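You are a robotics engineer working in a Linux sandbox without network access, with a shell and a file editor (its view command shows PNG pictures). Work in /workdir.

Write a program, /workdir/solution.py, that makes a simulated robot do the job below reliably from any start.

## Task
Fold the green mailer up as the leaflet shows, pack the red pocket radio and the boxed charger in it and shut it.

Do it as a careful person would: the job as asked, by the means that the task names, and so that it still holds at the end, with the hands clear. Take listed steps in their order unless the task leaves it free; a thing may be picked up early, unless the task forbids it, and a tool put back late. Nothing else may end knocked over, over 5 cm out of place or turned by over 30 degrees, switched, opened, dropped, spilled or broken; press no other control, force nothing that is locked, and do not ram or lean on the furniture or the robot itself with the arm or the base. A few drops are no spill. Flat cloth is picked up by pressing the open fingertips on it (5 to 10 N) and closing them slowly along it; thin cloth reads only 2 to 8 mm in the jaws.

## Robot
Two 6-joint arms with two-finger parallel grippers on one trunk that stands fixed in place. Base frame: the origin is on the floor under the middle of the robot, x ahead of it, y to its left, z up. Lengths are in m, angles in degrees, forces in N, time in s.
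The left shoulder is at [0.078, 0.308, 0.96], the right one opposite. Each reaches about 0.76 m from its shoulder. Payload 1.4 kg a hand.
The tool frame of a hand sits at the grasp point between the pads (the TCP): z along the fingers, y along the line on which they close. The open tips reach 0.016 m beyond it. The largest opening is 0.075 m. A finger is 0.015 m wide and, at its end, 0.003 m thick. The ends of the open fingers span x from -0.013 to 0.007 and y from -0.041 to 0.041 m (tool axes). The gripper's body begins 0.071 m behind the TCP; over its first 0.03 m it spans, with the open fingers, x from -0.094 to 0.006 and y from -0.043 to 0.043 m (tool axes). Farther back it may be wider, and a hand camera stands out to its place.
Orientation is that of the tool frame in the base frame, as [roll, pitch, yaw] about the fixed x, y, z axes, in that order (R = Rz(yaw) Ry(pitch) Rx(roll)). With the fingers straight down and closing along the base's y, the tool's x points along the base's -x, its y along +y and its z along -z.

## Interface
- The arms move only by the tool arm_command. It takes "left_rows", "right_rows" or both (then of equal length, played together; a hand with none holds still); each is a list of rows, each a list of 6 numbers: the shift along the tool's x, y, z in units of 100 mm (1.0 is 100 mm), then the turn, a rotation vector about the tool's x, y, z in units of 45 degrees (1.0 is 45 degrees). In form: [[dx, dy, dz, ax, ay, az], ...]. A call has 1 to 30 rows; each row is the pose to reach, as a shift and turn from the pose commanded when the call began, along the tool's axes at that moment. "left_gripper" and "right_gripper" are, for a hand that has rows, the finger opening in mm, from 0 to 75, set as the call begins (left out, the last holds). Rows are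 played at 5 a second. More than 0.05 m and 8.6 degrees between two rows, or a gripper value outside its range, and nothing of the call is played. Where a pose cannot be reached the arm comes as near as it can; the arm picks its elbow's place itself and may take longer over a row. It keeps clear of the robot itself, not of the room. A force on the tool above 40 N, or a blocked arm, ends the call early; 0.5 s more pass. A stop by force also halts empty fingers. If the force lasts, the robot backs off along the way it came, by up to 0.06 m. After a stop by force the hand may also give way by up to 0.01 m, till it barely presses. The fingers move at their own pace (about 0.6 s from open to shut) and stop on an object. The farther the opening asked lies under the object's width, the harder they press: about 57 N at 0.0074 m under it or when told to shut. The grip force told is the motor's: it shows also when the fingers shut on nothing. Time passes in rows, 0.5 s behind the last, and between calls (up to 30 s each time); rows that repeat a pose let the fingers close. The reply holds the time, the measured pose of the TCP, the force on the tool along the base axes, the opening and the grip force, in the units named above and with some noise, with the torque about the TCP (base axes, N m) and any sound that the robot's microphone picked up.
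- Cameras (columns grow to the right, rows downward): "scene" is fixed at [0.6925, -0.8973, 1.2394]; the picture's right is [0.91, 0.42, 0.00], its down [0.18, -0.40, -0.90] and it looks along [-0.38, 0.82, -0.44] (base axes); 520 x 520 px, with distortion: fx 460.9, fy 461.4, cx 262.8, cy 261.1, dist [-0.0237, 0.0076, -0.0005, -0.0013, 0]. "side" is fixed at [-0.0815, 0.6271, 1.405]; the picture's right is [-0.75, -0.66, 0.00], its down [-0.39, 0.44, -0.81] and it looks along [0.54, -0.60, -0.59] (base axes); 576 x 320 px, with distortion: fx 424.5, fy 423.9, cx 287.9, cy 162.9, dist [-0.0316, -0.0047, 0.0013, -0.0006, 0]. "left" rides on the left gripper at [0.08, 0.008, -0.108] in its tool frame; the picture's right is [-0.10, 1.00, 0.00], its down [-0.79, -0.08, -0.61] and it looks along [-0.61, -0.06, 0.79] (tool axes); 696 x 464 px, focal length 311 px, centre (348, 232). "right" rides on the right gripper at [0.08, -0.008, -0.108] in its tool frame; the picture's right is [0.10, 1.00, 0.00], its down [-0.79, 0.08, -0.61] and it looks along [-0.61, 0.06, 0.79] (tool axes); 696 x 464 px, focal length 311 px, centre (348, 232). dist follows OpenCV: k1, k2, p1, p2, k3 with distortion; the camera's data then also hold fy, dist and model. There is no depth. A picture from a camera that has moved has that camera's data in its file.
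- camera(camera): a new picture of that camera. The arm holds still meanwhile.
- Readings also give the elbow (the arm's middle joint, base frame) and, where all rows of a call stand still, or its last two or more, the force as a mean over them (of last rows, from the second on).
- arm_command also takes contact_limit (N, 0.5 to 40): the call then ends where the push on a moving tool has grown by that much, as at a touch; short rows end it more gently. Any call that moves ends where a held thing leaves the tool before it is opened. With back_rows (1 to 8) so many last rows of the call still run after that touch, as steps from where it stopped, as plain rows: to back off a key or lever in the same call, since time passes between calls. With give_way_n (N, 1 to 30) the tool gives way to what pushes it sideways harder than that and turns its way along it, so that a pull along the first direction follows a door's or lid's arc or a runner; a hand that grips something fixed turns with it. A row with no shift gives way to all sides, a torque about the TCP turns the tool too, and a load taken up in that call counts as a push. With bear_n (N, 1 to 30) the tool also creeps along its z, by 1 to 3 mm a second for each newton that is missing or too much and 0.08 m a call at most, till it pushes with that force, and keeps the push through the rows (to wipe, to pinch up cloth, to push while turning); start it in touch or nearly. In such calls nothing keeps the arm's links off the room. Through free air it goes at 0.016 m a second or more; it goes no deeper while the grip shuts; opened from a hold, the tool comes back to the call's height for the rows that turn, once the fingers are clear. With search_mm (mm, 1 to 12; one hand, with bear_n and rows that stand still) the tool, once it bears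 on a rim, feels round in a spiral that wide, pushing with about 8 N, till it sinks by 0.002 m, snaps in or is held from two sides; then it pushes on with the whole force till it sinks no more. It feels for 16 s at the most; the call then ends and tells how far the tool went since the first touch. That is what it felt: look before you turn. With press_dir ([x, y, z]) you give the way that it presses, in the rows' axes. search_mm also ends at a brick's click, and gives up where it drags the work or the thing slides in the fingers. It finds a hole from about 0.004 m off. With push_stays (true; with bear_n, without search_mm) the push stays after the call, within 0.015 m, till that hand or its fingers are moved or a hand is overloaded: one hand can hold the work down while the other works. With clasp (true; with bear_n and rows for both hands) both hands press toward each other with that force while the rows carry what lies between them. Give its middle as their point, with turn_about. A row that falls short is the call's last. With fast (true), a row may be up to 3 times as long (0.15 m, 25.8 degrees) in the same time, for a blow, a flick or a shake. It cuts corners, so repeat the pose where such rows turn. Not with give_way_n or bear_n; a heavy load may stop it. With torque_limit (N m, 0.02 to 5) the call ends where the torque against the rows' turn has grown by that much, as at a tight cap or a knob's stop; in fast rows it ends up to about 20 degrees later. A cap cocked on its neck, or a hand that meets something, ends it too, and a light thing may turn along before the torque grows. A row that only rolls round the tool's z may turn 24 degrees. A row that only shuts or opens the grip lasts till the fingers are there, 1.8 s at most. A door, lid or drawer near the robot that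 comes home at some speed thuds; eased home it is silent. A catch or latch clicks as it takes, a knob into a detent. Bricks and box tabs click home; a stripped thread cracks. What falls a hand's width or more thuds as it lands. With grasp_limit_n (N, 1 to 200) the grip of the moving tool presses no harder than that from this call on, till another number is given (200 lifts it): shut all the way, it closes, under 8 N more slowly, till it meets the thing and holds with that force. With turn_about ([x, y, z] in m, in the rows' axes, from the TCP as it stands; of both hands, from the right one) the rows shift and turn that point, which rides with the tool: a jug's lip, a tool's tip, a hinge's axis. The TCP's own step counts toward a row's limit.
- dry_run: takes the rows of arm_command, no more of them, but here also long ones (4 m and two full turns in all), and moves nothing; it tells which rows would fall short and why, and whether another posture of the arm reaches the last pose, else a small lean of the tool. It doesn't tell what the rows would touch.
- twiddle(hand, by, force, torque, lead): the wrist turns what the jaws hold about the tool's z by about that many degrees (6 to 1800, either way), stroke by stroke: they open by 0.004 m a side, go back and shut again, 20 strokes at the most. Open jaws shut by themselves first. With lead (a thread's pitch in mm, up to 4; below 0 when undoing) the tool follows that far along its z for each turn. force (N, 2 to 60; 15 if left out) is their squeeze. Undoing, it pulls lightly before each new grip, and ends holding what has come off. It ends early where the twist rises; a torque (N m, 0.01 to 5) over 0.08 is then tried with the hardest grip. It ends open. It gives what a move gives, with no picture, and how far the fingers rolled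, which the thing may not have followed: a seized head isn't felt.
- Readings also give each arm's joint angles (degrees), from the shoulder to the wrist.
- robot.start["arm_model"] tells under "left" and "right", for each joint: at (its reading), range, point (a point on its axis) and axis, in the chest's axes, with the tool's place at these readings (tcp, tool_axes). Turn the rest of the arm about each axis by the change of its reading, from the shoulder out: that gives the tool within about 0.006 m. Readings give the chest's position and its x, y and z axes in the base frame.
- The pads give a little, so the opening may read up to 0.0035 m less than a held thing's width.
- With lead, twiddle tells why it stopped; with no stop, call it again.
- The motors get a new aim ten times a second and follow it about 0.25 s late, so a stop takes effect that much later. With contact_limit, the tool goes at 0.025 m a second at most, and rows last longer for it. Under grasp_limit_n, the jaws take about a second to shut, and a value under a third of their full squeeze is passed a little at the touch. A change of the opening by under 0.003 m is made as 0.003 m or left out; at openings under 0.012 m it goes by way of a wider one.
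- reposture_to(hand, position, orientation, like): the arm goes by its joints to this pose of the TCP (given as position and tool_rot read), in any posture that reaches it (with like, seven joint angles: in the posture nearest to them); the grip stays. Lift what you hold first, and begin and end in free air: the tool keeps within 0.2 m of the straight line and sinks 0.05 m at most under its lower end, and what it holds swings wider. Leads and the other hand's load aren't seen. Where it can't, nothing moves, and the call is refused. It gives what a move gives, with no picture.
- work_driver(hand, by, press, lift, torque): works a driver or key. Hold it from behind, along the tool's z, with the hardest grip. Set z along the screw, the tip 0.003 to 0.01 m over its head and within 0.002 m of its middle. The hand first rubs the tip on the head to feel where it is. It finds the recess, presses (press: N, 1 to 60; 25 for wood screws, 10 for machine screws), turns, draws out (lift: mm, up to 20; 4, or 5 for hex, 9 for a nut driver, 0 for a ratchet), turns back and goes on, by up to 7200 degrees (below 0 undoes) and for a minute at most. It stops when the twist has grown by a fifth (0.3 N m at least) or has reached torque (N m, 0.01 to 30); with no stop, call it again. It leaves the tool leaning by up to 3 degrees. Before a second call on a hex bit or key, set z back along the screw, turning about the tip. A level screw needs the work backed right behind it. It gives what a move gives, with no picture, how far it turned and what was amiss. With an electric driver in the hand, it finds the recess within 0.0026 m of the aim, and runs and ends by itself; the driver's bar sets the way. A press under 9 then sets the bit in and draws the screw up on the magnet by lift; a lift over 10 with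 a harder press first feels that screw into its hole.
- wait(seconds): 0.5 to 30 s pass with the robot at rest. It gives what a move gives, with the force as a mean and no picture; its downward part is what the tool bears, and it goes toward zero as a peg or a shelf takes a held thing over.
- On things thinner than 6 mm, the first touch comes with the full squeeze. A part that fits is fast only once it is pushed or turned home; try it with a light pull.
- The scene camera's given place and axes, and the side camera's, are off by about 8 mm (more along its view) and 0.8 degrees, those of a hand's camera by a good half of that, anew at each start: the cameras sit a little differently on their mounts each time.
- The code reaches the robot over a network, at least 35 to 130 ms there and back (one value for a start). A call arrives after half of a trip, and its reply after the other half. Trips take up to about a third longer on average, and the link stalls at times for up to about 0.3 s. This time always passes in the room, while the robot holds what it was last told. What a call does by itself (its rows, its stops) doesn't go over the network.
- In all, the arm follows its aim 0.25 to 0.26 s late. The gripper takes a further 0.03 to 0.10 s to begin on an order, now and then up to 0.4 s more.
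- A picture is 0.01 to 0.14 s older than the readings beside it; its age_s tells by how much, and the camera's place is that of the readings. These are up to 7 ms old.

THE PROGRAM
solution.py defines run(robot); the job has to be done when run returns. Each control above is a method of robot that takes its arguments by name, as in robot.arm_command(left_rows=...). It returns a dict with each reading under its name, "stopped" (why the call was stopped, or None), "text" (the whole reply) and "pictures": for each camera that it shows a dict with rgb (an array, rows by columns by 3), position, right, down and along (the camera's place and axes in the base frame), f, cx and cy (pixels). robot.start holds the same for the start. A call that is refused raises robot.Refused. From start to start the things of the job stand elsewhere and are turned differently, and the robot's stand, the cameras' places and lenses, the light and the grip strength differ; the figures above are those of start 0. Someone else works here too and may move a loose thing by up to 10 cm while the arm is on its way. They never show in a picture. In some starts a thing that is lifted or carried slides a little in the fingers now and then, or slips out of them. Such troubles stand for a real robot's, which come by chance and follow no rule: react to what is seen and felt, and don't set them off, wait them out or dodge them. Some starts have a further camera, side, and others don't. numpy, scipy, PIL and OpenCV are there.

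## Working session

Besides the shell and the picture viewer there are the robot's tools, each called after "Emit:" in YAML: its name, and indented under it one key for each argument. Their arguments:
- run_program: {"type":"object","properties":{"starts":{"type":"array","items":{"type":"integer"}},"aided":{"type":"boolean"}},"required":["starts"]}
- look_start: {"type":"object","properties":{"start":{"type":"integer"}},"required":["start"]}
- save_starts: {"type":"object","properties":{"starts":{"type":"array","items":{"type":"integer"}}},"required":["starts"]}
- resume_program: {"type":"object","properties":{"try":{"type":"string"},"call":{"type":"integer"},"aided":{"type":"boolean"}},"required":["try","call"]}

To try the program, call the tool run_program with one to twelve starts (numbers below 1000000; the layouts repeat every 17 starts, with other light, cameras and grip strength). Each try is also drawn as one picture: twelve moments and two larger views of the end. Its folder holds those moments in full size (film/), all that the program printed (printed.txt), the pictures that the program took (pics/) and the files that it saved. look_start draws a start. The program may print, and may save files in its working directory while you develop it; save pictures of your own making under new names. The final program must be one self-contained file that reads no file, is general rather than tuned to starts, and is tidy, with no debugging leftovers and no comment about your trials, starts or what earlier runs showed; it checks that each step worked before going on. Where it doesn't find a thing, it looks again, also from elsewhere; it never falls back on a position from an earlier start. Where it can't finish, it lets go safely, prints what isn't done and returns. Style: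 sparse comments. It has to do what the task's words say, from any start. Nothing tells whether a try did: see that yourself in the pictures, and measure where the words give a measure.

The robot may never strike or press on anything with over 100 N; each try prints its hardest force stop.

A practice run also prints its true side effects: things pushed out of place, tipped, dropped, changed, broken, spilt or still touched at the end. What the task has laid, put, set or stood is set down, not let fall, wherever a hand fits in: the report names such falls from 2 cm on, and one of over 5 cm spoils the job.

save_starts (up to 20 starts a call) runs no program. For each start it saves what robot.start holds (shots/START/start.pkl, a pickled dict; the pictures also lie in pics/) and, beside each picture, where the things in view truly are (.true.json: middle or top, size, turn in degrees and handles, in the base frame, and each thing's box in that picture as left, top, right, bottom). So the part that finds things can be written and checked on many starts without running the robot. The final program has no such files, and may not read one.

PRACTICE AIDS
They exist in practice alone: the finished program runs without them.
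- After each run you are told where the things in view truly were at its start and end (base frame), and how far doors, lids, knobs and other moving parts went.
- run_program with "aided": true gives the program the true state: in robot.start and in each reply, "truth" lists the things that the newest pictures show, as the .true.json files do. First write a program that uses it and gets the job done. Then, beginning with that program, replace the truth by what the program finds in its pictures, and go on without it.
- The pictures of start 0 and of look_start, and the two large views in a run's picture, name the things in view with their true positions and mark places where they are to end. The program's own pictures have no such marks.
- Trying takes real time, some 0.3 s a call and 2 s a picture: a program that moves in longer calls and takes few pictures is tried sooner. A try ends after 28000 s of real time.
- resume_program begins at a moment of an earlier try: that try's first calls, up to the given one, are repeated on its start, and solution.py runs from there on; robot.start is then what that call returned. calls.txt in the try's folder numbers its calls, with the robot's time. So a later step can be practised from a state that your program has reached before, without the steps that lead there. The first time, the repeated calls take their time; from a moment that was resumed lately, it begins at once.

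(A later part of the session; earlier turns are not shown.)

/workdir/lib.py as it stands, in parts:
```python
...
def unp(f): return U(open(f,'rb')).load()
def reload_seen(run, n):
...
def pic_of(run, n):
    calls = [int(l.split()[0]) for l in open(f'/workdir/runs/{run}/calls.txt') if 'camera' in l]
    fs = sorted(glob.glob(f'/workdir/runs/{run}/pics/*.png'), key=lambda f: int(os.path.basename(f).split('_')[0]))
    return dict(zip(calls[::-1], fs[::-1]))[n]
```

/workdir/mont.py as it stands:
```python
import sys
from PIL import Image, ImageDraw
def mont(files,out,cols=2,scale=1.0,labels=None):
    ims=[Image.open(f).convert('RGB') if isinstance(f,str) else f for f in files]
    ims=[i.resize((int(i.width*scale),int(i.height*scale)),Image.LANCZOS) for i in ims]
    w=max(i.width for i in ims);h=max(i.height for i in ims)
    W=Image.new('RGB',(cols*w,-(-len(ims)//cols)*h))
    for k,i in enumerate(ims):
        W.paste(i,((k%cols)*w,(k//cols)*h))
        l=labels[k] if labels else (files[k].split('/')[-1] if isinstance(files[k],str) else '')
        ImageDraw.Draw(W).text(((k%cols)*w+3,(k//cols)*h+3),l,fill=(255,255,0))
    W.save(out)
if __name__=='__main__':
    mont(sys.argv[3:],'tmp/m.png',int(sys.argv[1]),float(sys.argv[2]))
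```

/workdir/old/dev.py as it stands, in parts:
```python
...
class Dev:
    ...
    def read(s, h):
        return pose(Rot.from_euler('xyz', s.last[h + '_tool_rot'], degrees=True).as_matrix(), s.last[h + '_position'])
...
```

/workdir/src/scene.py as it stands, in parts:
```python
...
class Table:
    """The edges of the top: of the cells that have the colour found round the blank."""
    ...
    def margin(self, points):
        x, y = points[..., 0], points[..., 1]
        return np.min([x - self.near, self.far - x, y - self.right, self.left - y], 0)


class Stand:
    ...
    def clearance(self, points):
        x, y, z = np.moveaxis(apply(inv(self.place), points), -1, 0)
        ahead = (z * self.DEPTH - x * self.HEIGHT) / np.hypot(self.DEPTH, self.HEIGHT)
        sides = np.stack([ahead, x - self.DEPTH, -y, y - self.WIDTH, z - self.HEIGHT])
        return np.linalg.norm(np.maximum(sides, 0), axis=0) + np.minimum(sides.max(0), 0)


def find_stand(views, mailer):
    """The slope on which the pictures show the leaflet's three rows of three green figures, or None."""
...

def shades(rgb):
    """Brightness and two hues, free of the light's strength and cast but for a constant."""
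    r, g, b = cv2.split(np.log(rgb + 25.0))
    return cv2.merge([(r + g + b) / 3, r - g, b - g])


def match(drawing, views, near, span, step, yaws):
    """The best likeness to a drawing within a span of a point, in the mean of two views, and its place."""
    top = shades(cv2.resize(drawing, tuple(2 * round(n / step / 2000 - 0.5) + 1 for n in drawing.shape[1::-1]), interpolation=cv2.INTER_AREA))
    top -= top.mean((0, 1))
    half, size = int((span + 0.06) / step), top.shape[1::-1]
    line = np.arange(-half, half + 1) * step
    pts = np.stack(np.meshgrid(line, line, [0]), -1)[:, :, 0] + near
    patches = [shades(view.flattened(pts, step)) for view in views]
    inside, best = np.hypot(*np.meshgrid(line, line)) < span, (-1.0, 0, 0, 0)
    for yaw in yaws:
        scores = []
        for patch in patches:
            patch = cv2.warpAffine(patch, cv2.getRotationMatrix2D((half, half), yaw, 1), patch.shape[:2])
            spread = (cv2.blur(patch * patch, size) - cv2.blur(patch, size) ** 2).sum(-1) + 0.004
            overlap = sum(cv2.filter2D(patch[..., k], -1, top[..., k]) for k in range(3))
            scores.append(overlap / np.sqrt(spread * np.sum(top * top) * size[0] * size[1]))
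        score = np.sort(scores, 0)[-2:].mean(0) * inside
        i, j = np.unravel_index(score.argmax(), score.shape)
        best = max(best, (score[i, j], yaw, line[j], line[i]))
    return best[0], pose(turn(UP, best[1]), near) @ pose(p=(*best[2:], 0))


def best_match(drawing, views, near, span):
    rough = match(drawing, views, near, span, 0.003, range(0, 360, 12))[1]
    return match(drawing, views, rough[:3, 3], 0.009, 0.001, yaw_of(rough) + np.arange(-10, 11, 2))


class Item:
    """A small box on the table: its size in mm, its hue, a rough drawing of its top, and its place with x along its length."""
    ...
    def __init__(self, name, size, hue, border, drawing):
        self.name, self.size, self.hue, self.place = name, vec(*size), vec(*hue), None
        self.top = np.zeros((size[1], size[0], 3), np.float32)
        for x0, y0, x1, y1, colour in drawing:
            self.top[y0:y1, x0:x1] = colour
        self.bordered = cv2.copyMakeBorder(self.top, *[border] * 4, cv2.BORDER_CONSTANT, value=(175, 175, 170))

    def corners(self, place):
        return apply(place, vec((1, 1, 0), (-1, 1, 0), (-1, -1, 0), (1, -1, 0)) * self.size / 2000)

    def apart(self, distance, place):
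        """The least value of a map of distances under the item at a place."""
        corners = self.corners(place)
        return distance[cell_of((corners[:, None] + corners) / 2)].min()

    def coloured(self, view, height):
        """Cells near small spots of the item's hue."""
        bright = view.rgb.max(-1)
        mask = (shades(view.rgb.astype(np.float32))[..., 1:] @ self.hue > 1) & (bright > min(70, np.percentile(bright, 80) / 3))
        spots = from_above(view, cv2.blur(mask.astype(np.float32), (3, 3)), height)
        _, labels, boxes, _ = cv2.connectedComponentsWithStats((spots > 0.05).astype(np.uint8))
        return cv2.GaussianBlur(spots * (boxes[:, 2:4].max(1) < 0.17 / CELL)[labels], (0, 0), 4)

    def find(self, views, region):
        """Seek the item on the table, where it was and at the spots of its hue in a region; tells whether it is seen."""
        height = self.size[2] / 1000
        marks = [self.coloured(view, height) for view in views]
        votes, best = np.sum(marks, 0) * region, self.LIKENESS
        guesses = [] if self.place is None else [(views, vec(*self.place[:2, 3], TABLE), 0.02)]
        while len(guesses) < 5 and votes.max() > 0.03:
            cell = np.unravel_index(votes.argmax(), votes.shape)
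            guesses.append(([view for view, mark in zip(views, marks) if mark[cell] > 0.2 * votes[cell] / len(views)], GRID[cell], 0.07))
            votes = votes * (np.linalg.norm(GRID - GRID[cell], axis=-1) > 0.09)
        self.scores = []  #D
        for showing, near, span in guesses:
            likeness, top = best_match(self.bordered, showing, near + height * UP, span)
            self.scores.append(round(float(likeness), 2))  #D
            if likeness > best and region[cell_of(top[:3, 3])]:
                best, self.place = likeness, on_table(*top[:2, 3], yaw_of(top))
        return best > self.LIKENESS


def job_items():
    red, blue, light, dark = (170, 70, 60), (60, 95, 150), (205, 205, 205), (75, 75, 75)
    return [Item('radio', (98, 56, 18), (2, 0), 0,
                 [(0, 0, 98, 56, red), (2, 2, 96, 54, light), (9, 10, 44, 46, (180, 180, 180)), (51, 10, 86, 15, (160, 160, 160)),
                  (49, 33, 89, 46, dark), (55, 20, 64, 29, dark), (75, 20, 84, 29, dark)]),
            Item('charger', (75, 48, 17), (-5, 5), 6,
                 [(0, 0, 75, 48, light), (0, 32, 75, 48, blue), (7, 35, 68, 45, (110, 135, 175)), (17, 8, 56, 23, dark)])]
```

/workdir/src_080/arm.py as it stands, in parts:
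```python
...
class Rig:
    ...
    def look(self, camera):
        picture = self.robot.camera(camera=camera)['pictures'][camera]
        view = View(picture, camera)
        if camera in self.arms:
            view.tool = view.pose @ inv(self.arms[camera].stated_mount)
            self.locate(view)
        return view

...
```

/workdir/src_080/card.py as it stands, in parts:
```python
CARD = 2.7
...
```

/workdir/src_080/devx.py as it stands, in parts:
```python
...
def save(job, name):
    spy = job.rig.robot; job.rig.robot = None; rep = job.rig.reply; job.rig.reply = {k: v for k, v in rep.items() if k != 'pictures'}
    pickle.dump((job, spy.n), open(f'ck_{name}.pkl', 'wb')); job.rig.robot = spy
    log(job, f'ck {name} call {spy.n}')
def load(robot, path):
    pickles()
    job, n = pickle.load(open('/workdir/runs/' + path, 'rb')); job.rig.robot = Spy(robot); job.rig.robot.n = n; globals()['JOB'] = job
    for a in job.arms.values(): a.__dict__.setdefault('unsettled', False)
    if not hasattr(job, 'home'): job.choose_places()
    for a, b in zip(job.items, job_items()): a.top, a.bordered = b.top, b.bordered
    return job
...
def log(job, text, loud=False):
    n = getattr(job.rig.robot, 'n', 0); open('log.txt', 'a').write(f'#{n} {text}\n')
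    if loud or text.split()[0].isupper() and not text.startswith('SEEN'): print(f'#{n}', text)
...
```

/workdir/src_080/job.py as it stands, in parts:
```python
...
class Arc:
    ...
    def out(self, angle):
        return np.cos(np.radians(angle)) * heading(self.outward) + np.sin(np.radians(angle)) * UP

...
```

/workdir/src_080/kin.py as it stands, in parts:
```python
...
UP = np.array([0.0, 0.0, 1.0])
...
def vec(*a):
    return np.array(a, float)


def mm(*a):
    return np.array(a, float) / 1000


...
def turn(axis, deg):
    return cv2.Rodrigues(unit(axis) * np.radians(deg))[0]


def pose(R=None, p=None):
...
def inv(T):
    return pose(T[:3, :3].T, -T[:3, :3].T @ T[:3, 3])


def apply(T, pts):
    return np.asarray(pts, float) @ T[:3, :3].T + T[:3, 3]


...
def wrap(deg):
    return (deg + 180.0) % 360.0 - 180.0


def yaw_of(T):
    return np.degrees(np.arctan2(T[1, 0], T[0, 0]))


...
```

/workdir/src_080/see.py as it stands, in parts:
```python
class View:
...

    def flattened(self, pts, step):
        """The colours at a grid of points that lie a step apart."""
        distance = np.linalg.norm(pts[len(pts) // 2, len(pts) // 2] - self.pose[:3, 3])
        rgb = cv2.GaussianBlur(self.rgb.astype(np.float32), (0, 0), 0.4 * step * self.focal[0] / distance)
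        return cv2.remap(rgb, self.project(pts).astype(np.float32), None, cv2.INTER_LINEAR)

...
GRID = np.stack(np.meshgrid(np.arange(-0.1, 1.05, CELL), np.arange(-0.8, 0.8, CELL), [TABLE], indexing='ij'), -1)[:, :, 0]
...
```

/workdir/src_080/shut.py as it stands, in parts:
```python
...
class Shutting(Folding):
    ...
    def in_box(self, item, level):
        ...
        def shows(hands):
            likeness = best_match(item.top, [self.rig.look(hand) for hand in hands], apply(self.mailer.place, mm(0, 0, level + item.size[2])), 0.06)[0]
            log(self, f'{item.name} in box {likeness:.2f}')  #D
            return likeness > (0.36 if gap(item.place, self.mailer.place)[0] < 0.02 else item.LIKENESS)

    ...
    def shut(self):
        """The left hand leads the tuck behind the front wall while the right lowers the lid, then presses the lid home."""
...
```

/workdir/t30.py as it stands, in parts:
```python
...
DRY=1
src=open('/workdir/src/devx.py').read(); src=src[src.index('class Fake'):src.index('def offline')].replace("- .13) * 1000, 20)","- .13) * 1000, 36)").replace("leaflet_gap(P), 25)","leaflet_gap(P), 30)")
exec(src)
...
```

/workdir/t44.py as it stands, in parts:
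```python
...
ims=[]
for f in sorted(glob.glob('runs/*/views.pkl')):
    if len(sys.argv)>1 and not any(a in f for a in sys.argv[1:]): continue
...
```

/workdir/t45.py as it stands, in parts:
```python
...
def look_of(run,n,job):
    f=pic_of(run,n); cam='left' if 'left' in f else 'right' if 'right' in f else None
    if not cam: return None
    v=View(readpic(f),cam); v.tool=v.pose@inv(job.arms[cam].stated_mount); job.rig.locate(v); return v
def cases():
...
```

View /workdir/tmp/m.png

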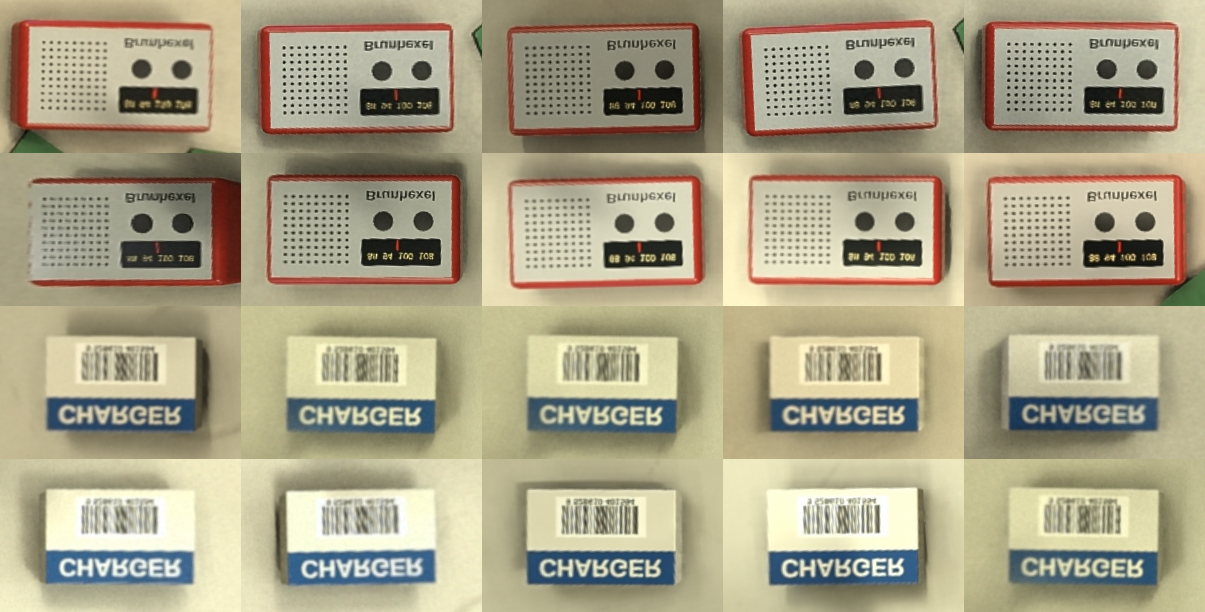

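```bash
cd /workdir && cat > t46.py <<'E'
from lib import *
C=unp('tmp/cases.pkl') if 0 else None
class U2(pickle.Unpickler):
    def find_class(s,m,n): return globals()[n] if m in('<run_path>','lib') else super().find_class(m,n)
C=U2(open('tmp/cases.pkl','rb')).load()
R={'radio':[(0,0,98,56),(3,3,95,53),(10,10,45,45),(52,9,88,15),(49,33,89,46),(56,20,65,29),(76,20,85,29)],'charger':[(0,0,75,48),(0,32,75,48),(7,36,68,45),(17,4,56,23)]}
for name,(L,W,H) in (('radio',(98,56,18)),('charger',(75,48,17))):
    acc=[]
    for run,n,nm,P,v,job in C:
        if nm!=name: continue
        x,y=np.meshgrid(np.arange(L)-L/2+.5,np.arange(W)-W/2+.5); im=v.flattened(apply(P,np.stack([x/1000,y/1000,0*x+H/1000],-1)),0.001)
        white=im[24:30,3:70].reshape(-1,3) if name=='charger' else im[47:51,8:45].reshape(-1,3)
        acc.append(im*205/np.median(white,0))
    m=np.mean(acc,0); lab=np.zeros((W,L),int)
    for k,(x0,y0,x1,y1) in enumerate(R[name]): lab[y0:y1,x0:x1]=k
    print(name,[(R[name][k],tuple((np.exp(np.log(m[lab==k]+25).mean(0))-25).round().astype(int).tolist())) for k in range(len(R[name]))])
    Image.fromarray(m.clip(0,255).astype(np.uint8)).resize((L*6,W*6),0).save(f'tmp/{name}.png')
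a,b=Image.open('tmp/radio.png'),Image.open('tmp/charger.png'); o=Image.new('RGB',(588+450,336)); o.paste(a,(0,0)); o.paste(b,(588,0)); o.save('tmp/m.png')
E
python3 t46.py
```

```text
radio [((0, 0, 98, 56), (176, 107, 96)), ((3, 3, 95, 53), (201, 188, 187)), ((10, 10, 45, 45), (189, 190, 189)), ((52, 9, 88, 15), (165, 166, 165)), ((49, 33, 89, 46), (57, 56, 49)), ((56, 20, 65, 29), (80, 80, 76)), ((76, 20, 85, 29), (81, 81, 77))]
charger [((0, 0, 75, 48), (200, 200, 203)), ((0, 32, 75, 48), (55, 81, 123)), ((7, 36, 68, 45), (126, 139, 164)), ((17, 4, 56, 23), (159, 161, 167))]
```

View /workdir/tmp/m.png

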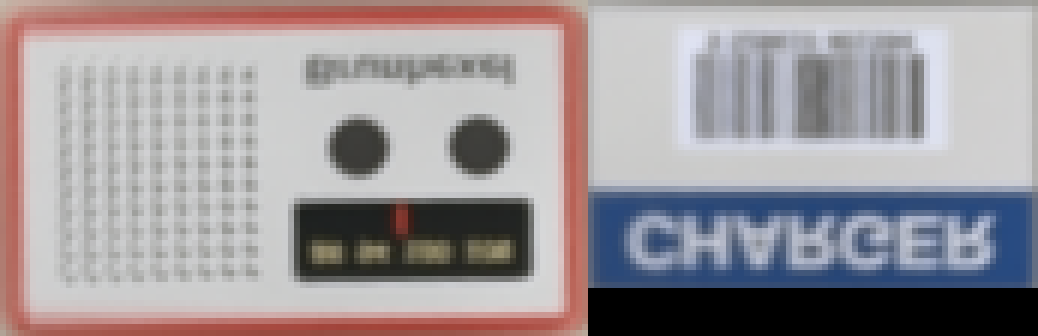

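```bash
cd /workdir && python3 - <<'E'
s=open('src/scene.py').read()
a=s.index('def job_items')
s=s[:a]+'''def job_items():
    red, blue, light, grey, dark = (175, 70, 60), (45, 75, 125), (205, 205, 205), (155, 155, 158), (65, 65, 60)
    return [Item('radio', (98, 56, 18), (2, 0), 0,
                 [(0, 0, 98, 56, red), (3, 3, 95, 53, light), (10, 10, 45, 46, (188, 188, 188)), (52, 9, 86, 15, grey),
                  (49, 33, 89, 46, dark), (55, 20, 65, 29, dark), (75, 20, 85, 29, dark)]),
            Item('charger', (75, 48, 17), (-5, 5), 6,
                 [(0, 0, 75, 48, light), (0, 32, 75, 48, blue), (7, 36, 68, 45, (126, 139, 164)), (17, 7, 56, 23, grey)])]
'''
s=s.replace("    top = shades(cv2.resize(drawing, tuple(","    top = shades(cv2.resize(cv2.GaussianBlur(drawing, (0, 0), 1000 * BLUR), tuple(")
s=s.replace("view.flattened(pts, step)","view.flattened(pts, BLUR)")
s=s.replace("def shades(rgb)","BLUR = 0.0018\n\n\ndef shades(rgb)").replace("value=(175, 175, 170)","value=(180, 180, 175)")
open('src/scene.py','w').write(s)
s=open('src/see.py').read()
s=s.replace('''    def flattened(self, pts, step):
        """The colours at a grid of points that lie a step apart."""''','''    def flattened(self, pts, blur):
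        """The colours at a grid of points, blurred over some length."""''').replace("0.4 * step * self.focal[0]","blur * self.focal[0]")
open('src/see.py','w').write(s)
E
cat > t47.py <<'E'
from lib import *
class U2(pickle.Unpickler):
    def find_class(s,m,n): return globals()[n] if m in('<run_path>','lib') else super().find_class(m,n)
C=U2(open('tmp/cases.pkl','rb')).load()
I={i.name:i for i in job_items()}; out={'radio':[],'charger':[]}
for run,n,nm,P,v,job in C:
    it=I[nm]; s,T=best_match(it.bordered,[v],P[:3,3]+mm(0,0,it.size[2]),0.05); out[nm].append((round(float(s),2),round(1000*np.linalg.norm(T[:2,3]-P[:2,3])),round(wrap(yaw_of(T)-yaw_of(P)))))
print(out)
for f in sorted(glob.glob('runs/*/views.pkl')):
    if '078' in f: continue
    views,m=unp(f); S=find_stand(views,m); tb=Table(views,m); top=(tb.margin(GRID)>0.02)&(S.clearance(GRID)>0.01); o=[]
    for it in job_items():
        ok=it.find(views,top); sc=it.scores; P=it.place
        # false candidates: anywhere else, in single views
        fs=[]
        if ok:
            reg=np.linalg.norm(GRID-P[:3,3],axis=-1)>0.15
            for vs in [views]+[[v] for v in views[:8]]:
                it.place=None; it.find(vs,reg&(tb.margin(GRID)>-0.1)); fs+=it.scores
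        o.append((it.name,sc,max(fs,default=None)))
    print(f[5:-10],o)
E
python3 t47.py
```

```text
{'radio': [(0.82, 0, 2), (0.84, 1, 0), (0.86, 1, -2), (0.84, 1, -2), (0.81, 0, 0), (0.74, 1, 0), (0.83, 0, 0), (0.83, 1, -2), (0.81, 0, 0), (0.86, 1, 0), (0.85, 1, -2), (0.83, 0, 0), (0.83, 1, 2), (0.85, 1, -2), (0.85, 0, 0), (0.8, 1, -2), (0.79, 1, 0), (0.84, 1, -2), (0.8, 1, -2)], 'charger': [(0.7, 34, -178), (0.79, 1, 0), (0.79, 1, 0), (0.86, 0, 0), (0.82, 0, 0), (0.77, 0, 0), (0.78, 33, 178), (0.85, 1, 0), (0.79, 0, 0), (0.79, 1, 0), (0.87, 0, 0), (0.67, 2, -1), (0.84, 33, -180), (0.83, 1, 0), (0.82, 1, 0)]}
066_start24 [('radio', [0.76, 0.82, 0.8], None), ('charger', [0.56, 0.76, 0.53, 0.47, 0.5], 0.6)]
066_start30 [('radio', [0.78, 0.36, 0.78, 0.32], 0.4), ('charger', [0.52, 0.82, 0.62, 0.53], 0.63)]
076_start34 [('radio', [0.8, 0.79, 0.37], 0.34), ('charger', [0.67, 0.63, 0.67, 0.64], 0.65)]
076_start40 [('radio', [0.74, 0.73, 0.74, 0.36], 0.37), ('charger', [0.63, 0.48, 0.64, 0.75, 0.56], 0.71)]
076_start48 [('radio', [0.77, 0.83, 0.82], 0.39), ('charger', [0.64, 0.67, 0.64, 0.68, 0.61], 0.67)]
080_start35 [('radio', [0.77, 0.77, 0.38], None), ('charger', [0.56, 0.73, 0.59, 0.48, 0.67], 0.61)]
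080_start36 [('radio', [0.8, 0.37, 0.43], None), ('charger', [0.5, 0.48, 0.7, 0.42], 0.65)]
080_start39 [('radio', [0.82, 0.82, 0.46], None), ('charger', [0.54, 0.75, 0.45, 0.59], 0.69)]
080_start40 [('radio', [0.75, 0.74, 0.75], 0.37), ('charger', [0.62, 0.48, 0.64, 0.75, 0.56], 0.71)]
080_start41 [('radio', [0.83, 0.79, 0.39, 0.42], None), ('charger', [0.58, 0.53, 0.54, 0.5], 0.66)]
080_start42 [('radio', [0.5, 0.82, 0.82, 0.4, 0.38], 0.35), ('charger', [0.54, 0.53, 0.53, 0.81, 0.45], 0.65)]
080_start44 [('radio', [0.76, 0.76], None), ('charger', [0.48, 0.53, 0.71], 0.57)]
080_start48 [('radio', [0.77, 0.82, 0.82], 0.34), ('charger', [0.64, 0.67, 0.64, 0.68, 0.61], 0.67)]
```

```bash
cd /workdir && nproc; cat > t48.py <<'E'
from lib import *
import lib
from multiprocessing import Pool
class U2(pickle.Unpickler):
    def find_class(s,m,n): return globals()[n] if m in('<run_path>','lib') else super().find_class(m,n)
C=[c for c in U2(open('tmp/cases.pkl','rb')).load() if c[2]=='charger']
TRUE={'066_start24':(0.29,0.23),'066_start30':(0.44,0.33),'076_start34':(0.36,0.16),'076_start40':(0.51,0.25),'076_start48':(0.32,0.42),'080_start35':(0.41,0.43),'080_start36':(0.31,0.2),'080_start39':(0.43,0.12),'080_start42':(0.28,0.48),'080_start44':(0.39,0.22)}
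if not os.path.exists('tmp/cands.pkl'):
    D=[]
    for run,xy in TRUE.items():
        views,m=unp(f'runs/{run}/views.pkl'); S=find_stand(views,m); tb=Table(views,m); top=(tb.margin(GRID)>0.02)&(S.clearance(GRID)>0.01); it=job_items()[1]
        for vs in [views]+[[v] for v in views[:8:2]]:
            marks=[it.coloured(v,0.017) for v in vs]; votes=np.sum(marks,0)*top; k=0
            while k<4 and votes.max()>0.03:
                cell=np.unravel_index(votes.argmax(),votes.shape); k+=1
                d=np.linalg.norm(GRID[cell][:2]-xy)
                if d<0.05 or d>0.13: D.append((run,d<0.05,GRID[cell],[v for v,mk in zip(vs,marks) if mk[cell]>0.2*votes[cell]/len(vs)][:4]))
                votes=votes*(np.linalg.norm(GRID-GRID[cell],axis=-1)>0.09)
    pickle.dump(D,open('tmp/cands.pkl','wb'))
D=U2(open('tmp/cands.pkl','rb')).load()
def ev(p):
    hue,bar,border,blur=p; G=lib.__dict__
    def shades(rgb):
        r,g,b=cv2.split(np.log(rgb+25.0)); return cv2.merge([(r+g+b)/3,hue*(r-g),hue*(b-g)])
    G['shades']=shades; G['BLUR']=blur
    it=Item('charger',(75,48,17),(-5,5),border,[(0,0,75,48,(205,205,205)),(0,32,75,48,(45,75,125)),(7,36,68,45,(126,139,164)),(17,7,56,23,(bar,bar,bar))])
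    t=[];fl=[]
    for run,n,nm,P,v,job in C:
        near=P[:3,3]+mm(0,0,17); a=match(it.bordered,[v],near,0.01,0.001,yaw_of(P)+np.arange(-4,5,2))[0]; b=match(it.bordered,[v],near,0.05,0.002,yaw_of(P)+180+np.arange(-4,5,4))[0]; t.append(a); fl.append(a-b)
    T=[];F=[]
    for run,true,near,vs in D: (T if true else F).append(best_match(it.bordered,vs,near+mm(0,0,17),0.07)[0])
    return p,np.sort(t)[:3].round(2),np.sort(fl)[:3].round(2),np.sort(T)[:6].round(2),len(T),np.sort(F)[-4:].round(2),len(F)
with Pool(4) as pool:
    for r in pool.imap(ev,eval(sys.argv[1])): print(*r)
E
time OMP_NUM_THREADS=1 python3 t48.py "[(1,75,6,.0005),(1,75,6,.0018),(1,110,0,.0018),(2,110,0,.0018),(2,110,6,.0018),(3,90,6,.0018),(3,90,0,.0018),(2,90,3,.0025)]"
```

```text
2
(1, 75, 6, 0.0005) [0.48 0.55 0.6 ] [0.04 0.04 0.04] [0.3  0.32 0.37 0.4  0.47 0.5 ] 30 [0.4  0.4  0.41 0.41] 32
(1, 75, 6, 0.0018) [0.43 0.47 0.55] [0.04 0.04 0.04] [0.34 0.37 0.37 0.38 0.43 0.45] 30 [0.44 0.45 0.45 0.45] 32
(1, 110, 0, 0.0018) [0.83 0.83 0.83] [0.08 0.11 0.11] [0.54 0.61 0.69 0.7  0.73 0.73] 30 [0.69 0.7  0.71 0.71] 32
(2, 110, 0, 0.0018) [0.86 0.86 0.87] [0.02 0.03 0.04] [0.57 0.65 0.73 0.75 0.75 0.8 ] 30 [0.76 0.76 0.76 0.79] 32
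(2, 110, 6, 0.0018) [0.68 0.74 0.79] [-0.    0.01  0.02] [0.38 0.5  0.54 0.57 0.6  0.64] 30 [0.61 0.61 0.61 0.63] 32
(3, 90, 6, 0.0018) [0.73 0.79 0.82] [-0. -0. -0.] [0.38 0.53 0.62 0.68 0.7  0.74] 30 [0.63 0.63 0.66 0.66] 32
(3, 90, 0, 0.0018) [0.86 0.86 0.87] [0.01 0.01 0.01] [0.55 0.73 0.75 0.76 0.79 0.81] 30 [0.77 0.78 0.78 0.8 ] 32
(2, 90, 3, 0.0025) [0.69 0.74 0.76] [0.04 0.06 0.06] [0.46 0.54 0.59 0.6  0.67 0.68] 30 [0.68 0.7  0.7  0.7 ] 32
real	2m35.399s
user	4m11.424s
sys	0m1.933s
```

```bash
cd /workdir && python3 - <<'E'
s=open('src/scene.py').read()
a=s.index('BLUR = '); b=s.index('    def corners(self, place):')
s=s[:a]+'''def shades(rgb):
    """Brightness and two hues, free of the light's strength and cast but for a constant."""
    r, g, b = cv2.split(np.log(rgb + 25.0))
    return cv2.merge([(r + g + b) / 3, r - g, b - g])


def correlation(patch, drawing, part):
    """For each place in a patch, how like a part of the drawing it is."""
    weights = part / part.sum()
    drawing = drawing - np.tensordot(weights, drawing, 2)
    spread = cv2.filter2D((patch * patch).sum(-1), -1, weights) - (cv2.filter2D(patch, -1, weights) ** 2).sum(-1) + 0.004
    overlap = sum(cv2.filter2D(patch[..., k], -1, weights * drawing[..., k]) for k in range(3))
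    return overlap / np.sqrt(spread * np.sum(weights[..., None] * drawing ** 2))


class Item:
    """A small box on the table: its size in mm, its hue, a rough drawing of its top, and its place with x along its length."""
    LIKENESS, BLUR = 0.6, 0.0018

    def __init__(self, name, size, hue, label, drawing):
        self.name, self.size, self.hue, self.place = name, vec(*size), vec(*hue), None
        self.top = np.zeros((size[1], size[0], 5), np.float32)
        for x0, y0, x1, y1, colour in drawing:
            self.top[y0:y1, x0:x1, :4] = *colour, 1
        self.top[..., :3] = cv2.GaussianBlur(self.top[..., :3], (0, 0), 1000 * self.BLUR)
        self.top[label[1]:label[3], label[0]:label[2], 4] = 1

    def match(self, views, near, span, step, yaws):
        """The best likeness of the whole top and of its label near a point, in the mean of two views, and its place."""
        top = cv2.resize(self.top, tuple(2 * round(n / step / 2000 - 0.5) + 1 for n in self.size[:2]), interpolation=cv2.INTER_AREA)
        half, drawing = int((span + 0.06) / step), shades(top[..., :3])
        line = np.arange(-half, half + 1) * step
        pts = np.stack(np.meshgrid(line, line, [0]), -1)[:, :, 0] + near
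        patches = [shades(view.flattened(pts, self.BLUR)) for view in views]
        inside, best = np.hypot(*np.meshgrid(line, line)) < span, (-1.0, 0, 0, 0)
        for yaw in yaws:
            turned = [cv2.warpAffine(patch, cv2.getRotationMatrix2D((half, half), yaw, 1), patch.shape[:2]) for patch in patches]
            scores = [(correlation(patch, drawing, top[..., 3]) + correlation(patch, drawing, top[..., 4])) / 2 for patch in turned]
            score = np.sort(scores, 0)[-2:].mean(0) * inside
            i, j = np.unravel_index(score.argmax(), score.shape)
            best = max(best, (score[i, j], yaw, line[j], line[i]))
        return best[0], pose(turn(UP, best[1]), near) @ pose(p=(*best[2:], 0))

    def best_match(self, views, below, span):
        rough = self.match(views, below + mm(0, 0, self.size[2]), span, 0.003, range(0, 360, 12))[1]
        return self.match(views, rough[:3, 3], 0.009, 0.001, yaw_of(rough) + np.arange(-10, 11, 2))

'''+s[b:]
s=s.replace("best_match(self.bordered, showing, near + height * UP, span)","self.best_match(showing, near, span)")
s=s.replace("(98, 56, 18), (2, 0), 0,","(98, 56, 18), (2, 0), (46, 6, 92, 50),").replace("(75, 48, 17), (-5, 5), 6,","(75, 48, 17), (-5, 5), (5, 2, 70, 29),")
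open('src/scene.py','w').write(s)
s=open('src/shut.py').read()
s=s.replace("best_match(item.top, [self.rig.look(hand) for hand in hands], apply(self.mailer.place, mm(0, 0, level + item.size[2])), 0.06)[0]","item.best_match([self.rig.look(hand) for hand in hands], apply(self.mailer.place, mm(0, 0, level)), 0.06)[0]")
open('src/shut.py','w').write(s)
s=open('src/devx.py').read()
s=s.replace("a.top, a.bordered = b.top, b.bordered","a.top = b.top")
open('src/devx.py','w').write(s)
s=open('t48.py').read()
s=s[:s.index('def ev')]+'''
C=U2(open('tmp/cases.pkl','rb')).load()
for it in job_items():
    t=[];fl=[]
    for run,n,nm,P,v,job in C:
        if nm!=it.name: continue
        near=P[:3,3]+mm(0,0,17); a,T=it.best_match([v],P[:3,3],0.05); b=it.match([v],near,0.05,0.002,yaw_of(P)+180+np.arange(-4,5,4))[0]; t.append(a); fl.append((round(float(b),2),round(1000*np.linalg.norm(T[:2,3]-P[:2,3]))))
    print(it.name,np.sort(t).round(2),fl)
T=[];F=[]
for run,true,near,vs in D: (T if true else F).append(it.best_match(vs,near,0.07)[0])
print(np.sort(T).round(2),np.sort(F)[-6:].round(2))
'''
open('t48.py','w').write(s)
E
time python3 t48.py; python3 t47.py 2>&1 | tail -1; sed -i 's/^for run,n,nm,P,v,job in C:/for run,n,nm,P,v,job in []:/' t47.py; time python3 t47.py
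```

```text
NameError: name 'best_match' is not defined
{'radio': [], 'charger': []}Traceback (most recent call last):
  File "/workdir/t48.py", line 27, in <module>
    near=P[:3,3]+mm(0,0,17); a,T=it.best_match([v],P[:3,3],0.05); b=it.match([v],near,0.05,0.002,yaw_of(P)+180+np.arange(-4,5,4))[0]; t.append(a); fl.append((round(float(b),2),round(1000*np.linalg.norm(T[:2,3]-P[:2,3]))))
                                 ~~~~~~~~~~~~~^^^^^^^^^^^^^^^^^^
  File "<string>", line 140, in best_match
  File "<string>", line 125, in match
cv2.error: OpenCV(4.12.0) /io/opencv/modules/imgproc/src/resize.cpp:4045: error: (-215:Assertion failed) func != 0 && cn <= 4 in function 'resize'


real	0m1.638s
user	0m0.924s
sys	0m0.728s
Traceback (most recent call last):
  File "/workdir/t47.py", line 13, in <module>
    ok=it.find(views,top); sc=it.scores; P=it.place
  File "<string>", line 171, in find
  File "<string>", line 140, in best_match
  File "<string>", line 125, in match
cv2.error: OpenCV(4.12.0) /io/opencv/modules/imgproc/src/resize.cpp:4045: error: (-215:Assertion failed) func != 0 && cn <= 4 in function 'resize'


real	0m6.625s
user	0m6.153s
sys	0m0.630s
```

```bash
cd /workdir && python3 - <<'E'
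s=open('src/scene.py').read()
s=s.replace("np.zeros((size[1], size[0], 5), np.float32)","np.zeros((size[1], size[0], 4), np.float32)").replace("self.top[y0:y1, x0:x1, :4] = *colour, 1","self.top[y0:y1, x0:x1, :3] = colour")
s=s.replace("""        self.top[..., :3] = cv2.GaussianBlur(self.top[..., :3], (0, 0), 1000 * self.BLUR)
        self.top[label[1]:label[3], label[0]:label[2], 4] = 1
""","""        self.top[label[1]:label[3], label[0]:label[2], 3] = 1
        self.top = cv2.GaussianBlur(self.top, (0, 0), 1000 * self.BLUR)
""")
s=s.replace("half, drawing = int((span + 0.06) / step), shades(top[..., :3])","half, drawing, parts = int((span + 0.06) / step), shades(top[..., :3]), (np.ones_like(top[..., 3]), top[..., 3])")
s=s.replace("[(correlation(patch, drawing, top[..., 3]) + correlation(patch, drawing, top[..., 4])) / 2 for patch in turned]","[np.mean([correlation(patch, drawing, part) for part in parts], 0) for patch in turned]")
open('src/scene.py','w').write(s)
E
(time python3 t48.py) 2>&1 & (time python3 t47.py) > tmp/o47 2>&1; wait; cat tmp/o47
```

```text
radio [0.8  0.84 0.86 0.86 0.87 0.88 0.88 0.88 0.88 0.89 0.89 0.89 0.89 0.89 0.89 0.89 0.9  0.9  0.91] [(0.48, 1), (0.61, 1), (0.45, 1), (0.63, 1), (0.68, 0), (0.47, 1), (0.45, 0), (0.47, 1), (0.46, 1), (0.43, 1), (0.47, 1), (0.69, 1), (0.68, 1), (0.44, 1), (0.48, 0), (0.51, 1), (0.51, 1), (0.63, 1), (0.68, 1)]
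charger [0.78 0.8  0.8  0.81 0.81 0.81 0.81 0.82 0.82 0.82 0.83 0.83 0.83 0.83 0.84] [(0.54, 0), (0.49, 1), (0.52, 0), (0.53, 1), (0.4, 0), (0.47, 0), (0.51, 1), (0.49, 1), (0.51, 0), (0.51, 0), (0.53, 1), (0.47, 1), (0.49, 1), (0.52, 1), (0.41, 0)]
[0.59 0.61 0.69 0.73 0.74 0.74 0.75 0.78 0.79 0.79 0.8  0.8  0.81 0.82 0.82 0.83 0.83 0.83 0.83 0.83 0.83 0.84 0.84 0.84 0.84 0.85 0.86 0.86 0.86 0.88] [0.49 0.5  0.51 0.53 0.57 0.57]

real	1m40.647s
user	1m37.897s
sys	0m1.887s
{'radio': [], 'charger': []}
066_start24 [('radio', [0.84, 0.88, 0.86], None), ('charger', [0.43, 0.83, 0.37, 0.36, 0.41], 0.5)]
066_start30 [('radio', [0.86, 0.46, 0.86, 0.39], 0.55), ('charger', [0.45, 0.83, 0.53, 0.45], 0.53)]
076_start34 [('radio', [0.87, 0.87, 0.41], 0.41), ('charger', [0.5, 0.74, 0.51, 0.45], 0.53)]
076_start40 [('radio', [0.82, 0.82, 0.82, 0.45], 0.42), ('charger', [0.4, 0.42, 0.57, 0.85, 0.4], 0.54)]
076_start48 [('radio', [0.84, 0.88, 0.88], 0.41), ('charger', [0.49, 0.48, 0.49, 0.83, 0.44], 0.49)]
080_start35 [('radio', [0.86, 0.86, 0.49], None), ('charger', [0.46, 0.84, 0.57, 0.41, 0.52], 0.57)]
080_start36 [('radio', [0.87, 0.48, 0.6], None), ('charger', [0.41, 0.43, 0.84, 0.35], 0.6)]
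080_start39 [('radio', [0.88, 0.88, 0.47], None), ('charger', [0.44, 0.85, 0.41, 0.46], 0.47)]
080_start40 [('radio', [0.84, 0.82, 0.83], 0.41), ('charger', [0.41, 0.45, 0.57, 0.84, 0.41], 0.51)]
080_start41 [('radio', [0.88, 0.86, 0.47, 0.56], None), ('charger', [0.56, 0.38, 0.75, 0.37], 0.64)]
080_start42 [('radio', [0.5, 0.87, 0.87, 0.42, 0.5], 0.44), ('charger', [0.49, 0.39, 0.45, 0.75, 0.34], 0.51)]
080_start44 [('radio', [0.84, 0.84], None), ('charger', [0.43, 0.45, 0.79], 0.53)]
080_start48 [('radio', [0.84, 0.88, 0.88], 0.44), ('charger', [0.48, 0.46, 0.49, 0.84, 0.45], 0.49)]

real	8m25.278s
user	8m20.785s
sys	0m1.625s
```

```bash
cd /workdir && sed -i 's/LIKENESS, BLUR = 0.6,/LIKENESS, BLUR = 0.67,/' src/scene.py && cat > t49.py <<'E'
from t45 import *
I={i.name:i for i in job_items()}
for d in sorted(glob.glob('runs/0[78]*_start*')):
    if not os.path.exists(d+'/log.txt') or not os.path.exists(d+'/ck_7.pkl'): continue
    for l in open(d+'/log.txt'):
        m=re.match(r'#(\d+) (radio|charger) in box (.*)',l)
        if not m: continue
        n=int(m[1]); job=unp(d+'/ck_7.pkl')[0]; run=d[5:]
        try:
            v=look_of(run,n,job); k=min(int(f.split('_')[-1][:-4]) for f in glob.glob(d+'/seen_*.pkl') if int(f.split('_')[-1][:-4])>n)
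            views,before,after,*_=reload_seen(run,k)
        except Exception as e: continue
        lv=CARD+(18 if m[2]=='charger' else 0); o=[]
        for nm in I:
            for vs in ([v],views):
                s,T=I[nm].best_match(vs,apply(before.place,mm(0,0,CARD+(18 if nm=='charger' else 0))),0.06); o.append(f'{nm[0]}{s:.2f} {(1000*(inv(before.place)@T)[:2,3]).round()}')
        print(run,m[2],m[3],*o)
E
python3 t49.py
```

```text
077_start34 radio 0.33 r0.46 [62. -8.] r0.69 [-14.   7.] c0.51 [-44.  46.] c0.38 [55. 20.]
077_start34 radio 0.62 r0.75 [-14.  10.] r0.39 [-14. -65.] c0.52 [-57.  19.] c0.69 [11. 25.]
077_start34 charger 0.40 r0.47 [-51. -33.] r0.39 [-14. -65.] c0.60 [11. 25.] c0.69 [11. 25.]
078_start48 radio 0.34 r0.64 [-7.  9.] r0.71 [-6.  9.] c0.48 [-41.  42.] c0.39 [-53.  13.]
078_start48 radio 0.64 r0.82 [-6. 10.] r0.42 [-4. -0.] c0.52 [-52.  14.] c0.72 [8. 7.]
078_start48 charger 0.44 r0.44 [-10.  34.] r0.42 [-4. -0.] c0.50 [ 59. -29.] c0.72 [8. 7.]
080_start35 radio 0.59 r0.86 [-6. 12.] r0.67 [-8. 11.] c0.38 [24.  8.] c0.37 [-53. -38.]
080_start36 radio 0.68 r0.82 [-10.   7.] r0.78 [-10.   5.] c0.47 [-41.  43.] c0.39 [-58.  11.]
080_start36 charger 0.44 r0.46 [-54. -13.] r0.37 [-7. 37.] c0.52 [ 16. -59.] c0.71 [10.  8.]
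080_start39 radio 0.67 r0.82 [-10.   8.] r0.81 [-10.   7.] c0.51 [-54. -29.] c0.39 [-58.  14.]
080_start39 charger 0.38 r0.45 [22. 36.] r0.39 [31. 44.] c0.63 [12. 29.] c0.64 [13. 28.]
080_start40 radio 0.58 r0.78 [-12.   8.] r0.65 [-14.   5.] c0.43 [-19.  36.] c0.35 [-13. -53.]
080_start41 radio 0.70 r0.85 [-13.   7.] r0.79 [-11.   6.] c0.49 [-55. -30.] c0.40 [12. 12.]
080_start42 radio 0.66 r0.81 [-9.  7.] r0.78 [-9.  7.] c0.48 [-38.  45.] c0.39 [50. 12.]
080_start42 charger 0.40 r0.45 [17. 34.] r0.39 [-1.  5.] c0.61 [ 9. 27.] c0.66 [11. 25.]
080_start48 radio 0.54 r0.63 [-10.   9.] r0.72 [-10.   9.] c0.48 [-42.  44.] c0.39 [-56.  15.]
080_start48 charger 0.45 r0.45 [ 9. 25.] r0.40 [-3. -0.] c0.50 [ 18. -58.] c0.73 [9. 7.]
```

```bash
cd /workdir && python3 - <<'E'
from lib import *
ims=[]
for run,ns in (('080_start36',(499,501,502)),('080_start39',(477,479,480))):
    for n in ns:
        im=Image.open(pic_of(run,n)).convert('RGB'); ims.append(im.crop((150,0,550,300)))
o=Image.new('RGB',(1200,600)); [o.paste(im,(400*(i%3),300*(i//3))) for i,im in enumerate(ims)]; o.save('tmp/m.png')
E
grep -E "^#(46[3-9]|47[0-7]) " runs/080_start39/trace.txt | cut -c1-150
```

```text
#463 pick_up<bring<<lambda> l n5 tip[433, 361, 774] dq[-0.1, 0.1, 0.4, -0.3, 0.0, 0.2] F[0, 1, 0] w75
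#464 pick_up<bring<<lambda> l n6 tip[435, 360, 747] dq[-0.1, 0.1, 0.2, -0.1, 0.0, 0.3] F[0, 0, 1] w75
#465 pick_up<bring<<lambda> l n8 tip[435, 359, 744] dq[-0.0, 0.4, 0.3, -0.4, 0.0, 0.1] F[-1, 0, 0] w48
#466 pick_up<bring<<lambda> l n4 tip[435, 360, 779] dq[-0.1, 0.4, -0.2, -0.1, 0.0, 0.2] F[0, 0, -2] w48
#467 stow<bring<<lambda> l n18 tip[337, 167, 783] dq[0.1, 0.0, 0.5, -0.4, -0.3, -0.2] F[2, -1, -1] w48
#468 stow<bring<<lambda> l n11 tip[343, -40, 838] dq[0.0, -0.2, 0.8, -0.2, -0.1, 0.1] F[-3, 4, -1] w48
#469 sweep<stow<bring l n4 tip[361, -42, 833] dq[0.0, 0.2, 0.1, 0.0, -0.2, 0.1] F[-1, 1, -1] w48
#470 sweep<stow<bring l n3 tip[364, -42, 819] dq[0.1, 0.0, 0.6, -0.4, -0.1, 0.1] F[0, 0, 0] w48
#471 sweep<stow<bring l n5 tip[370, -42, 797] dq[-0.0, -0.0, 0.4, -0.2, -0.0, -0.0] F[0, 0, 0] w48
#472 sweep<stow<bring l n4 tip[372, -41, 780] dq[0.0, -0.2, 0.7, -0.2, -0.1, 0.0] F[0, 0, -1] w48
#473 sweep<stow<bring l n3 tip[376, -44, 772] dq[-0.0, -0.0, 0.1, 0.1, -0.1, 0.1] F[-1, 1, 0] w48
#474 stow<bring<<lambda> l n3 tip[376, -44, 772] dq[-0.0, 0.0, -0.1, 0.1, -0.1, 0.1] F[-1, 2, 0] w53
#475 stow<bring<<lambda> l n11 tip[362, -43, 839] dq[-0.2, -0.0, 0.1, -0.2, -0.3, -0.2] F[2, -3, -2] w53
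#476 stow<bring<<lambda> l n6 tip[330, 38, 854] dq[0.0, 0.2, 0.0, -0.1, -0.0, -0.1] F[-1, -1, 0] w75
```

View /workdir/tmp/m.png

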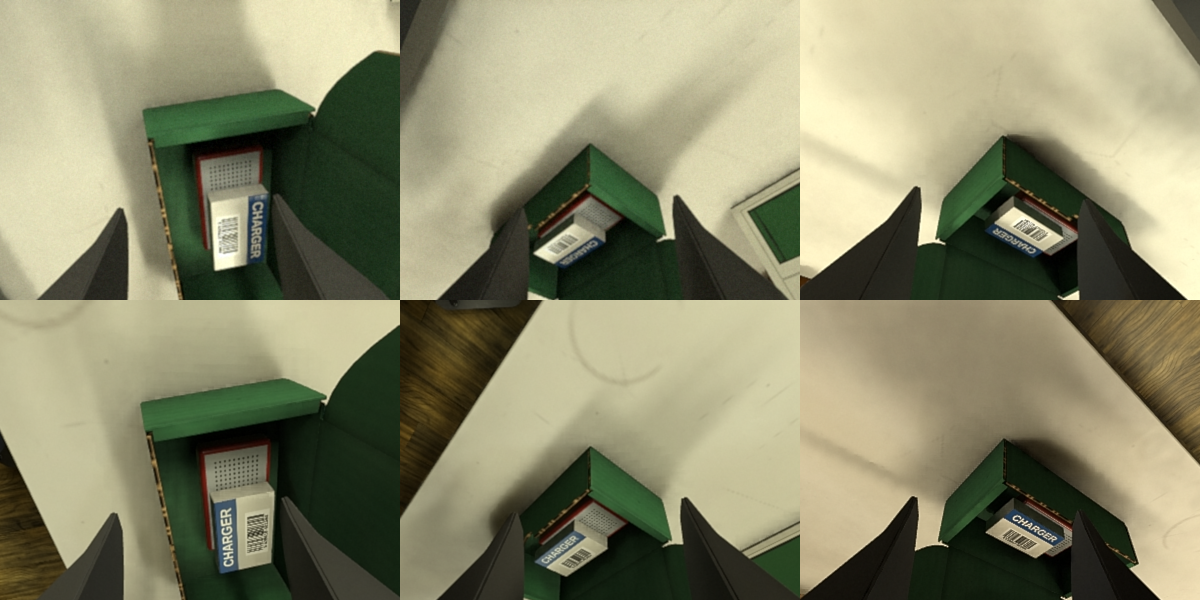

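```bash
cd /workdir && python3 - <<'E'
s=open('src/scene.py').read()
a=s.index('    def __init__(self, name, size, hue, label, drawing):'); b=s.index("        line = np.arange(-half, half + 1) * step")
s=s[:a]+'''    def __init__(self, name, size, hue, parts, drawing):
        self.name, self.size, self.hue, self.place = name, vec(*size), vec(*hue), None
        self.top, self.parts = np.zeros((size[1], size[0], 3), np.float32), np.zeros((len(parts), size[1], size[0]), np.float32)
        for x0, y0, x1, y1, colour in drawing:
            self.top[y0:y1, x0:x1] = colour
        for part, (x0, y0, x1, y1) in zip(self.parts, parts):
            part[y0:y1, x0:x1] = 1

    def match(self, views, near, span, step, yaws):
        """The best likeness to the top's parts near a point, in the mean of two views, and its place."""
        size = tuple(2 * round(n / step / 2000 - 0.5) + 1 for n in self.size[:2])
        drawing = shades(cv2.resize(cv2.GaussianBlur(self.top, (0, 0), 1000 * self.BLUR), size, interpolation=cv2.INTER_AREA))
        half, parts = int((span + 0.06) / step), [cv2.resize(part, size, interpolation=cv2.INTER_AREA) for part in self.parts]
'''+s[b:]
s=s.replace("(2, 0), (46, 6, 92, 50),","(2, 0), [(1, 1, 97, 55), (46, 6, 92, 50)],").replace("(-5, 5), (5, 2, 70, 29),","(-5, 5), [(3, 3, 72, 45), (5, 3, 70, 28)],")
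open('src/scene.py','w').write(s)
s=open('src/devx.py').read()
s=s.replace("a.top = b.top","a.top, a.parts = b.top, b.parts")
open('src/devx.py','w').write(s)
E
python3 t48.py & python3 t49.py > tmp/o; wait; cat tmp/o
```

```text
radio [0.83 0.87 0.88 0.89 0.9  0.9  0.9  0.9  0.91 0.91 0.91 0.91 0.91 0.91 0.91 0.92 0.92 0.92 0.93] [(0.51, 1), (0.66, 1), (0.47, 1), (0.67, 1), (0.73, 0), (0.5, 1), (0.45, 0), (0.48, 1), (0.48, 1), (0.44, 1), (0.48, 1), (0.73, 1), (0.73, 1), (0.47, 1), (0.51, 0), (0.53, 1), (0.53, 1), (0.67, 1), (0.72, 1)]
charger [0.83 0.84 0.84 0.84 0.84 0.85 0.85 0.85 0.86 0.86 0.86 0.86 0.87 0.87 0.87] [(0.63, 1), (0.6, 0), (0.59, 0), (0.6, 1), (0.52, 1), (0.55, 1), (0.61, 1), (0.61, 0), (0.55, 1), (0.59, 0), (0.61, 1), (0.58, 1), (0.59, 1), (0.66, 1), (0.51, 0)]
[0.61 0.66 0.79 0.8  0.8  0.8  0.81 0.82 0.82 0.83 0.83 0.83 0.84 0.84 0.84 0.84 0.84 0.84 0.85 0.86 0.86 0.86 0.86 0.86 0.86 0.86 0.87 0.87 0.88 0.88] [0.46 0.47 0.47 0.47 0.52 0.58]
077_start34 radio 0.33 r0.49 [62. -8.] r0.70 [-14.   7.] c0.52 [-56. -29.] c0.40 [54. 19.]
077_start34 radio 0.62 r0.76 [-14.  10.] r0.41 [29. 42.] c0.53 [-57.  19.] c0.71 [11. 25.]
077_start34 charger 0.40 r0.51 [-51. -33.] r0.41 [29. 42.] c0.64 [11. 26.] c0.71 [11. 25.]
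078_start48 radio 0.34 r0.65 [-7.  9.] r0.72 [-6.  9.] c0.50 [-40.  42.] c0.40 [-53.  12.]
078_start48 radio 0.64 r0.84 [-7.  9.] r0.44 [-5.  0.] c0.54 [-52.  14.] c0.76 [7. 6.]
078_start48 charger 0.44 r0.45 [-10.  34.] r0.44 [-5.  0.] c0.53 [ 56. -30.] c0.76 [7. 6.]
080_start35 radio 0.59 r0.89 [-6. 12.] r0.69 [-8. 11.] c0.40 [-21.  62.] c0.39 [-53. -38.]
080_start36 radio 0.68 r0.83 [-10.   7.] r0.79 [-10.   5.] c0.50 [-41. -36.] c0.40 [-28. -50.]
080_start36 charger 0.44 r0.49 [-54. -13.] r0.39 [28. 37.] c0.53 [ 59. -29.] c0.73 [10.  8.]
080_start39 radio 0.67 r0.83 [-10.   8.] r0.82 [-10.   7.] c0.53 [-51. -30.] c0.40 [-58.  14.]
080_start39 charger 0.38 r0.47 [23. 36.] r0.41 [31. 44.] c0.68 [13. 29.] c0.67 [14. 29.]
080_start40 radio 0.58 r0.80 [-12.   8.] r0.66 [-14.   5.] c0.50 [-18. -14.] c0.35 [-13. -54.]
080_start41 radio 0.70 r0.87 [-13.   7.] r0.80 [-11.   6.] c0.52 [-54. -30.] c0.41 [13. 12.]
080_start42 radio 0.66 r0.82 [-9.  7.] r0.79 [-9.  7.] c0.50 [-37.  45.] c0.40 [50. 12.]
080_start42 charger 0.40 r0.47 [-53. -12.] r0.40 [-1.  5.] c0.64 [10. 27.] c0.69 [11. 26.]
080_start48 radio 0.54 r0.64 [-10.   9.] r0.73 [-10.   9.] c0.50 [-41.  44.] c0.39 [-55.  14.]
080_start48 charger 0.45 r0.46 [12. 26.] r0.41 [-3. -0.] c0.65 [9. 7.] c0.77 [9. 6.]
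```

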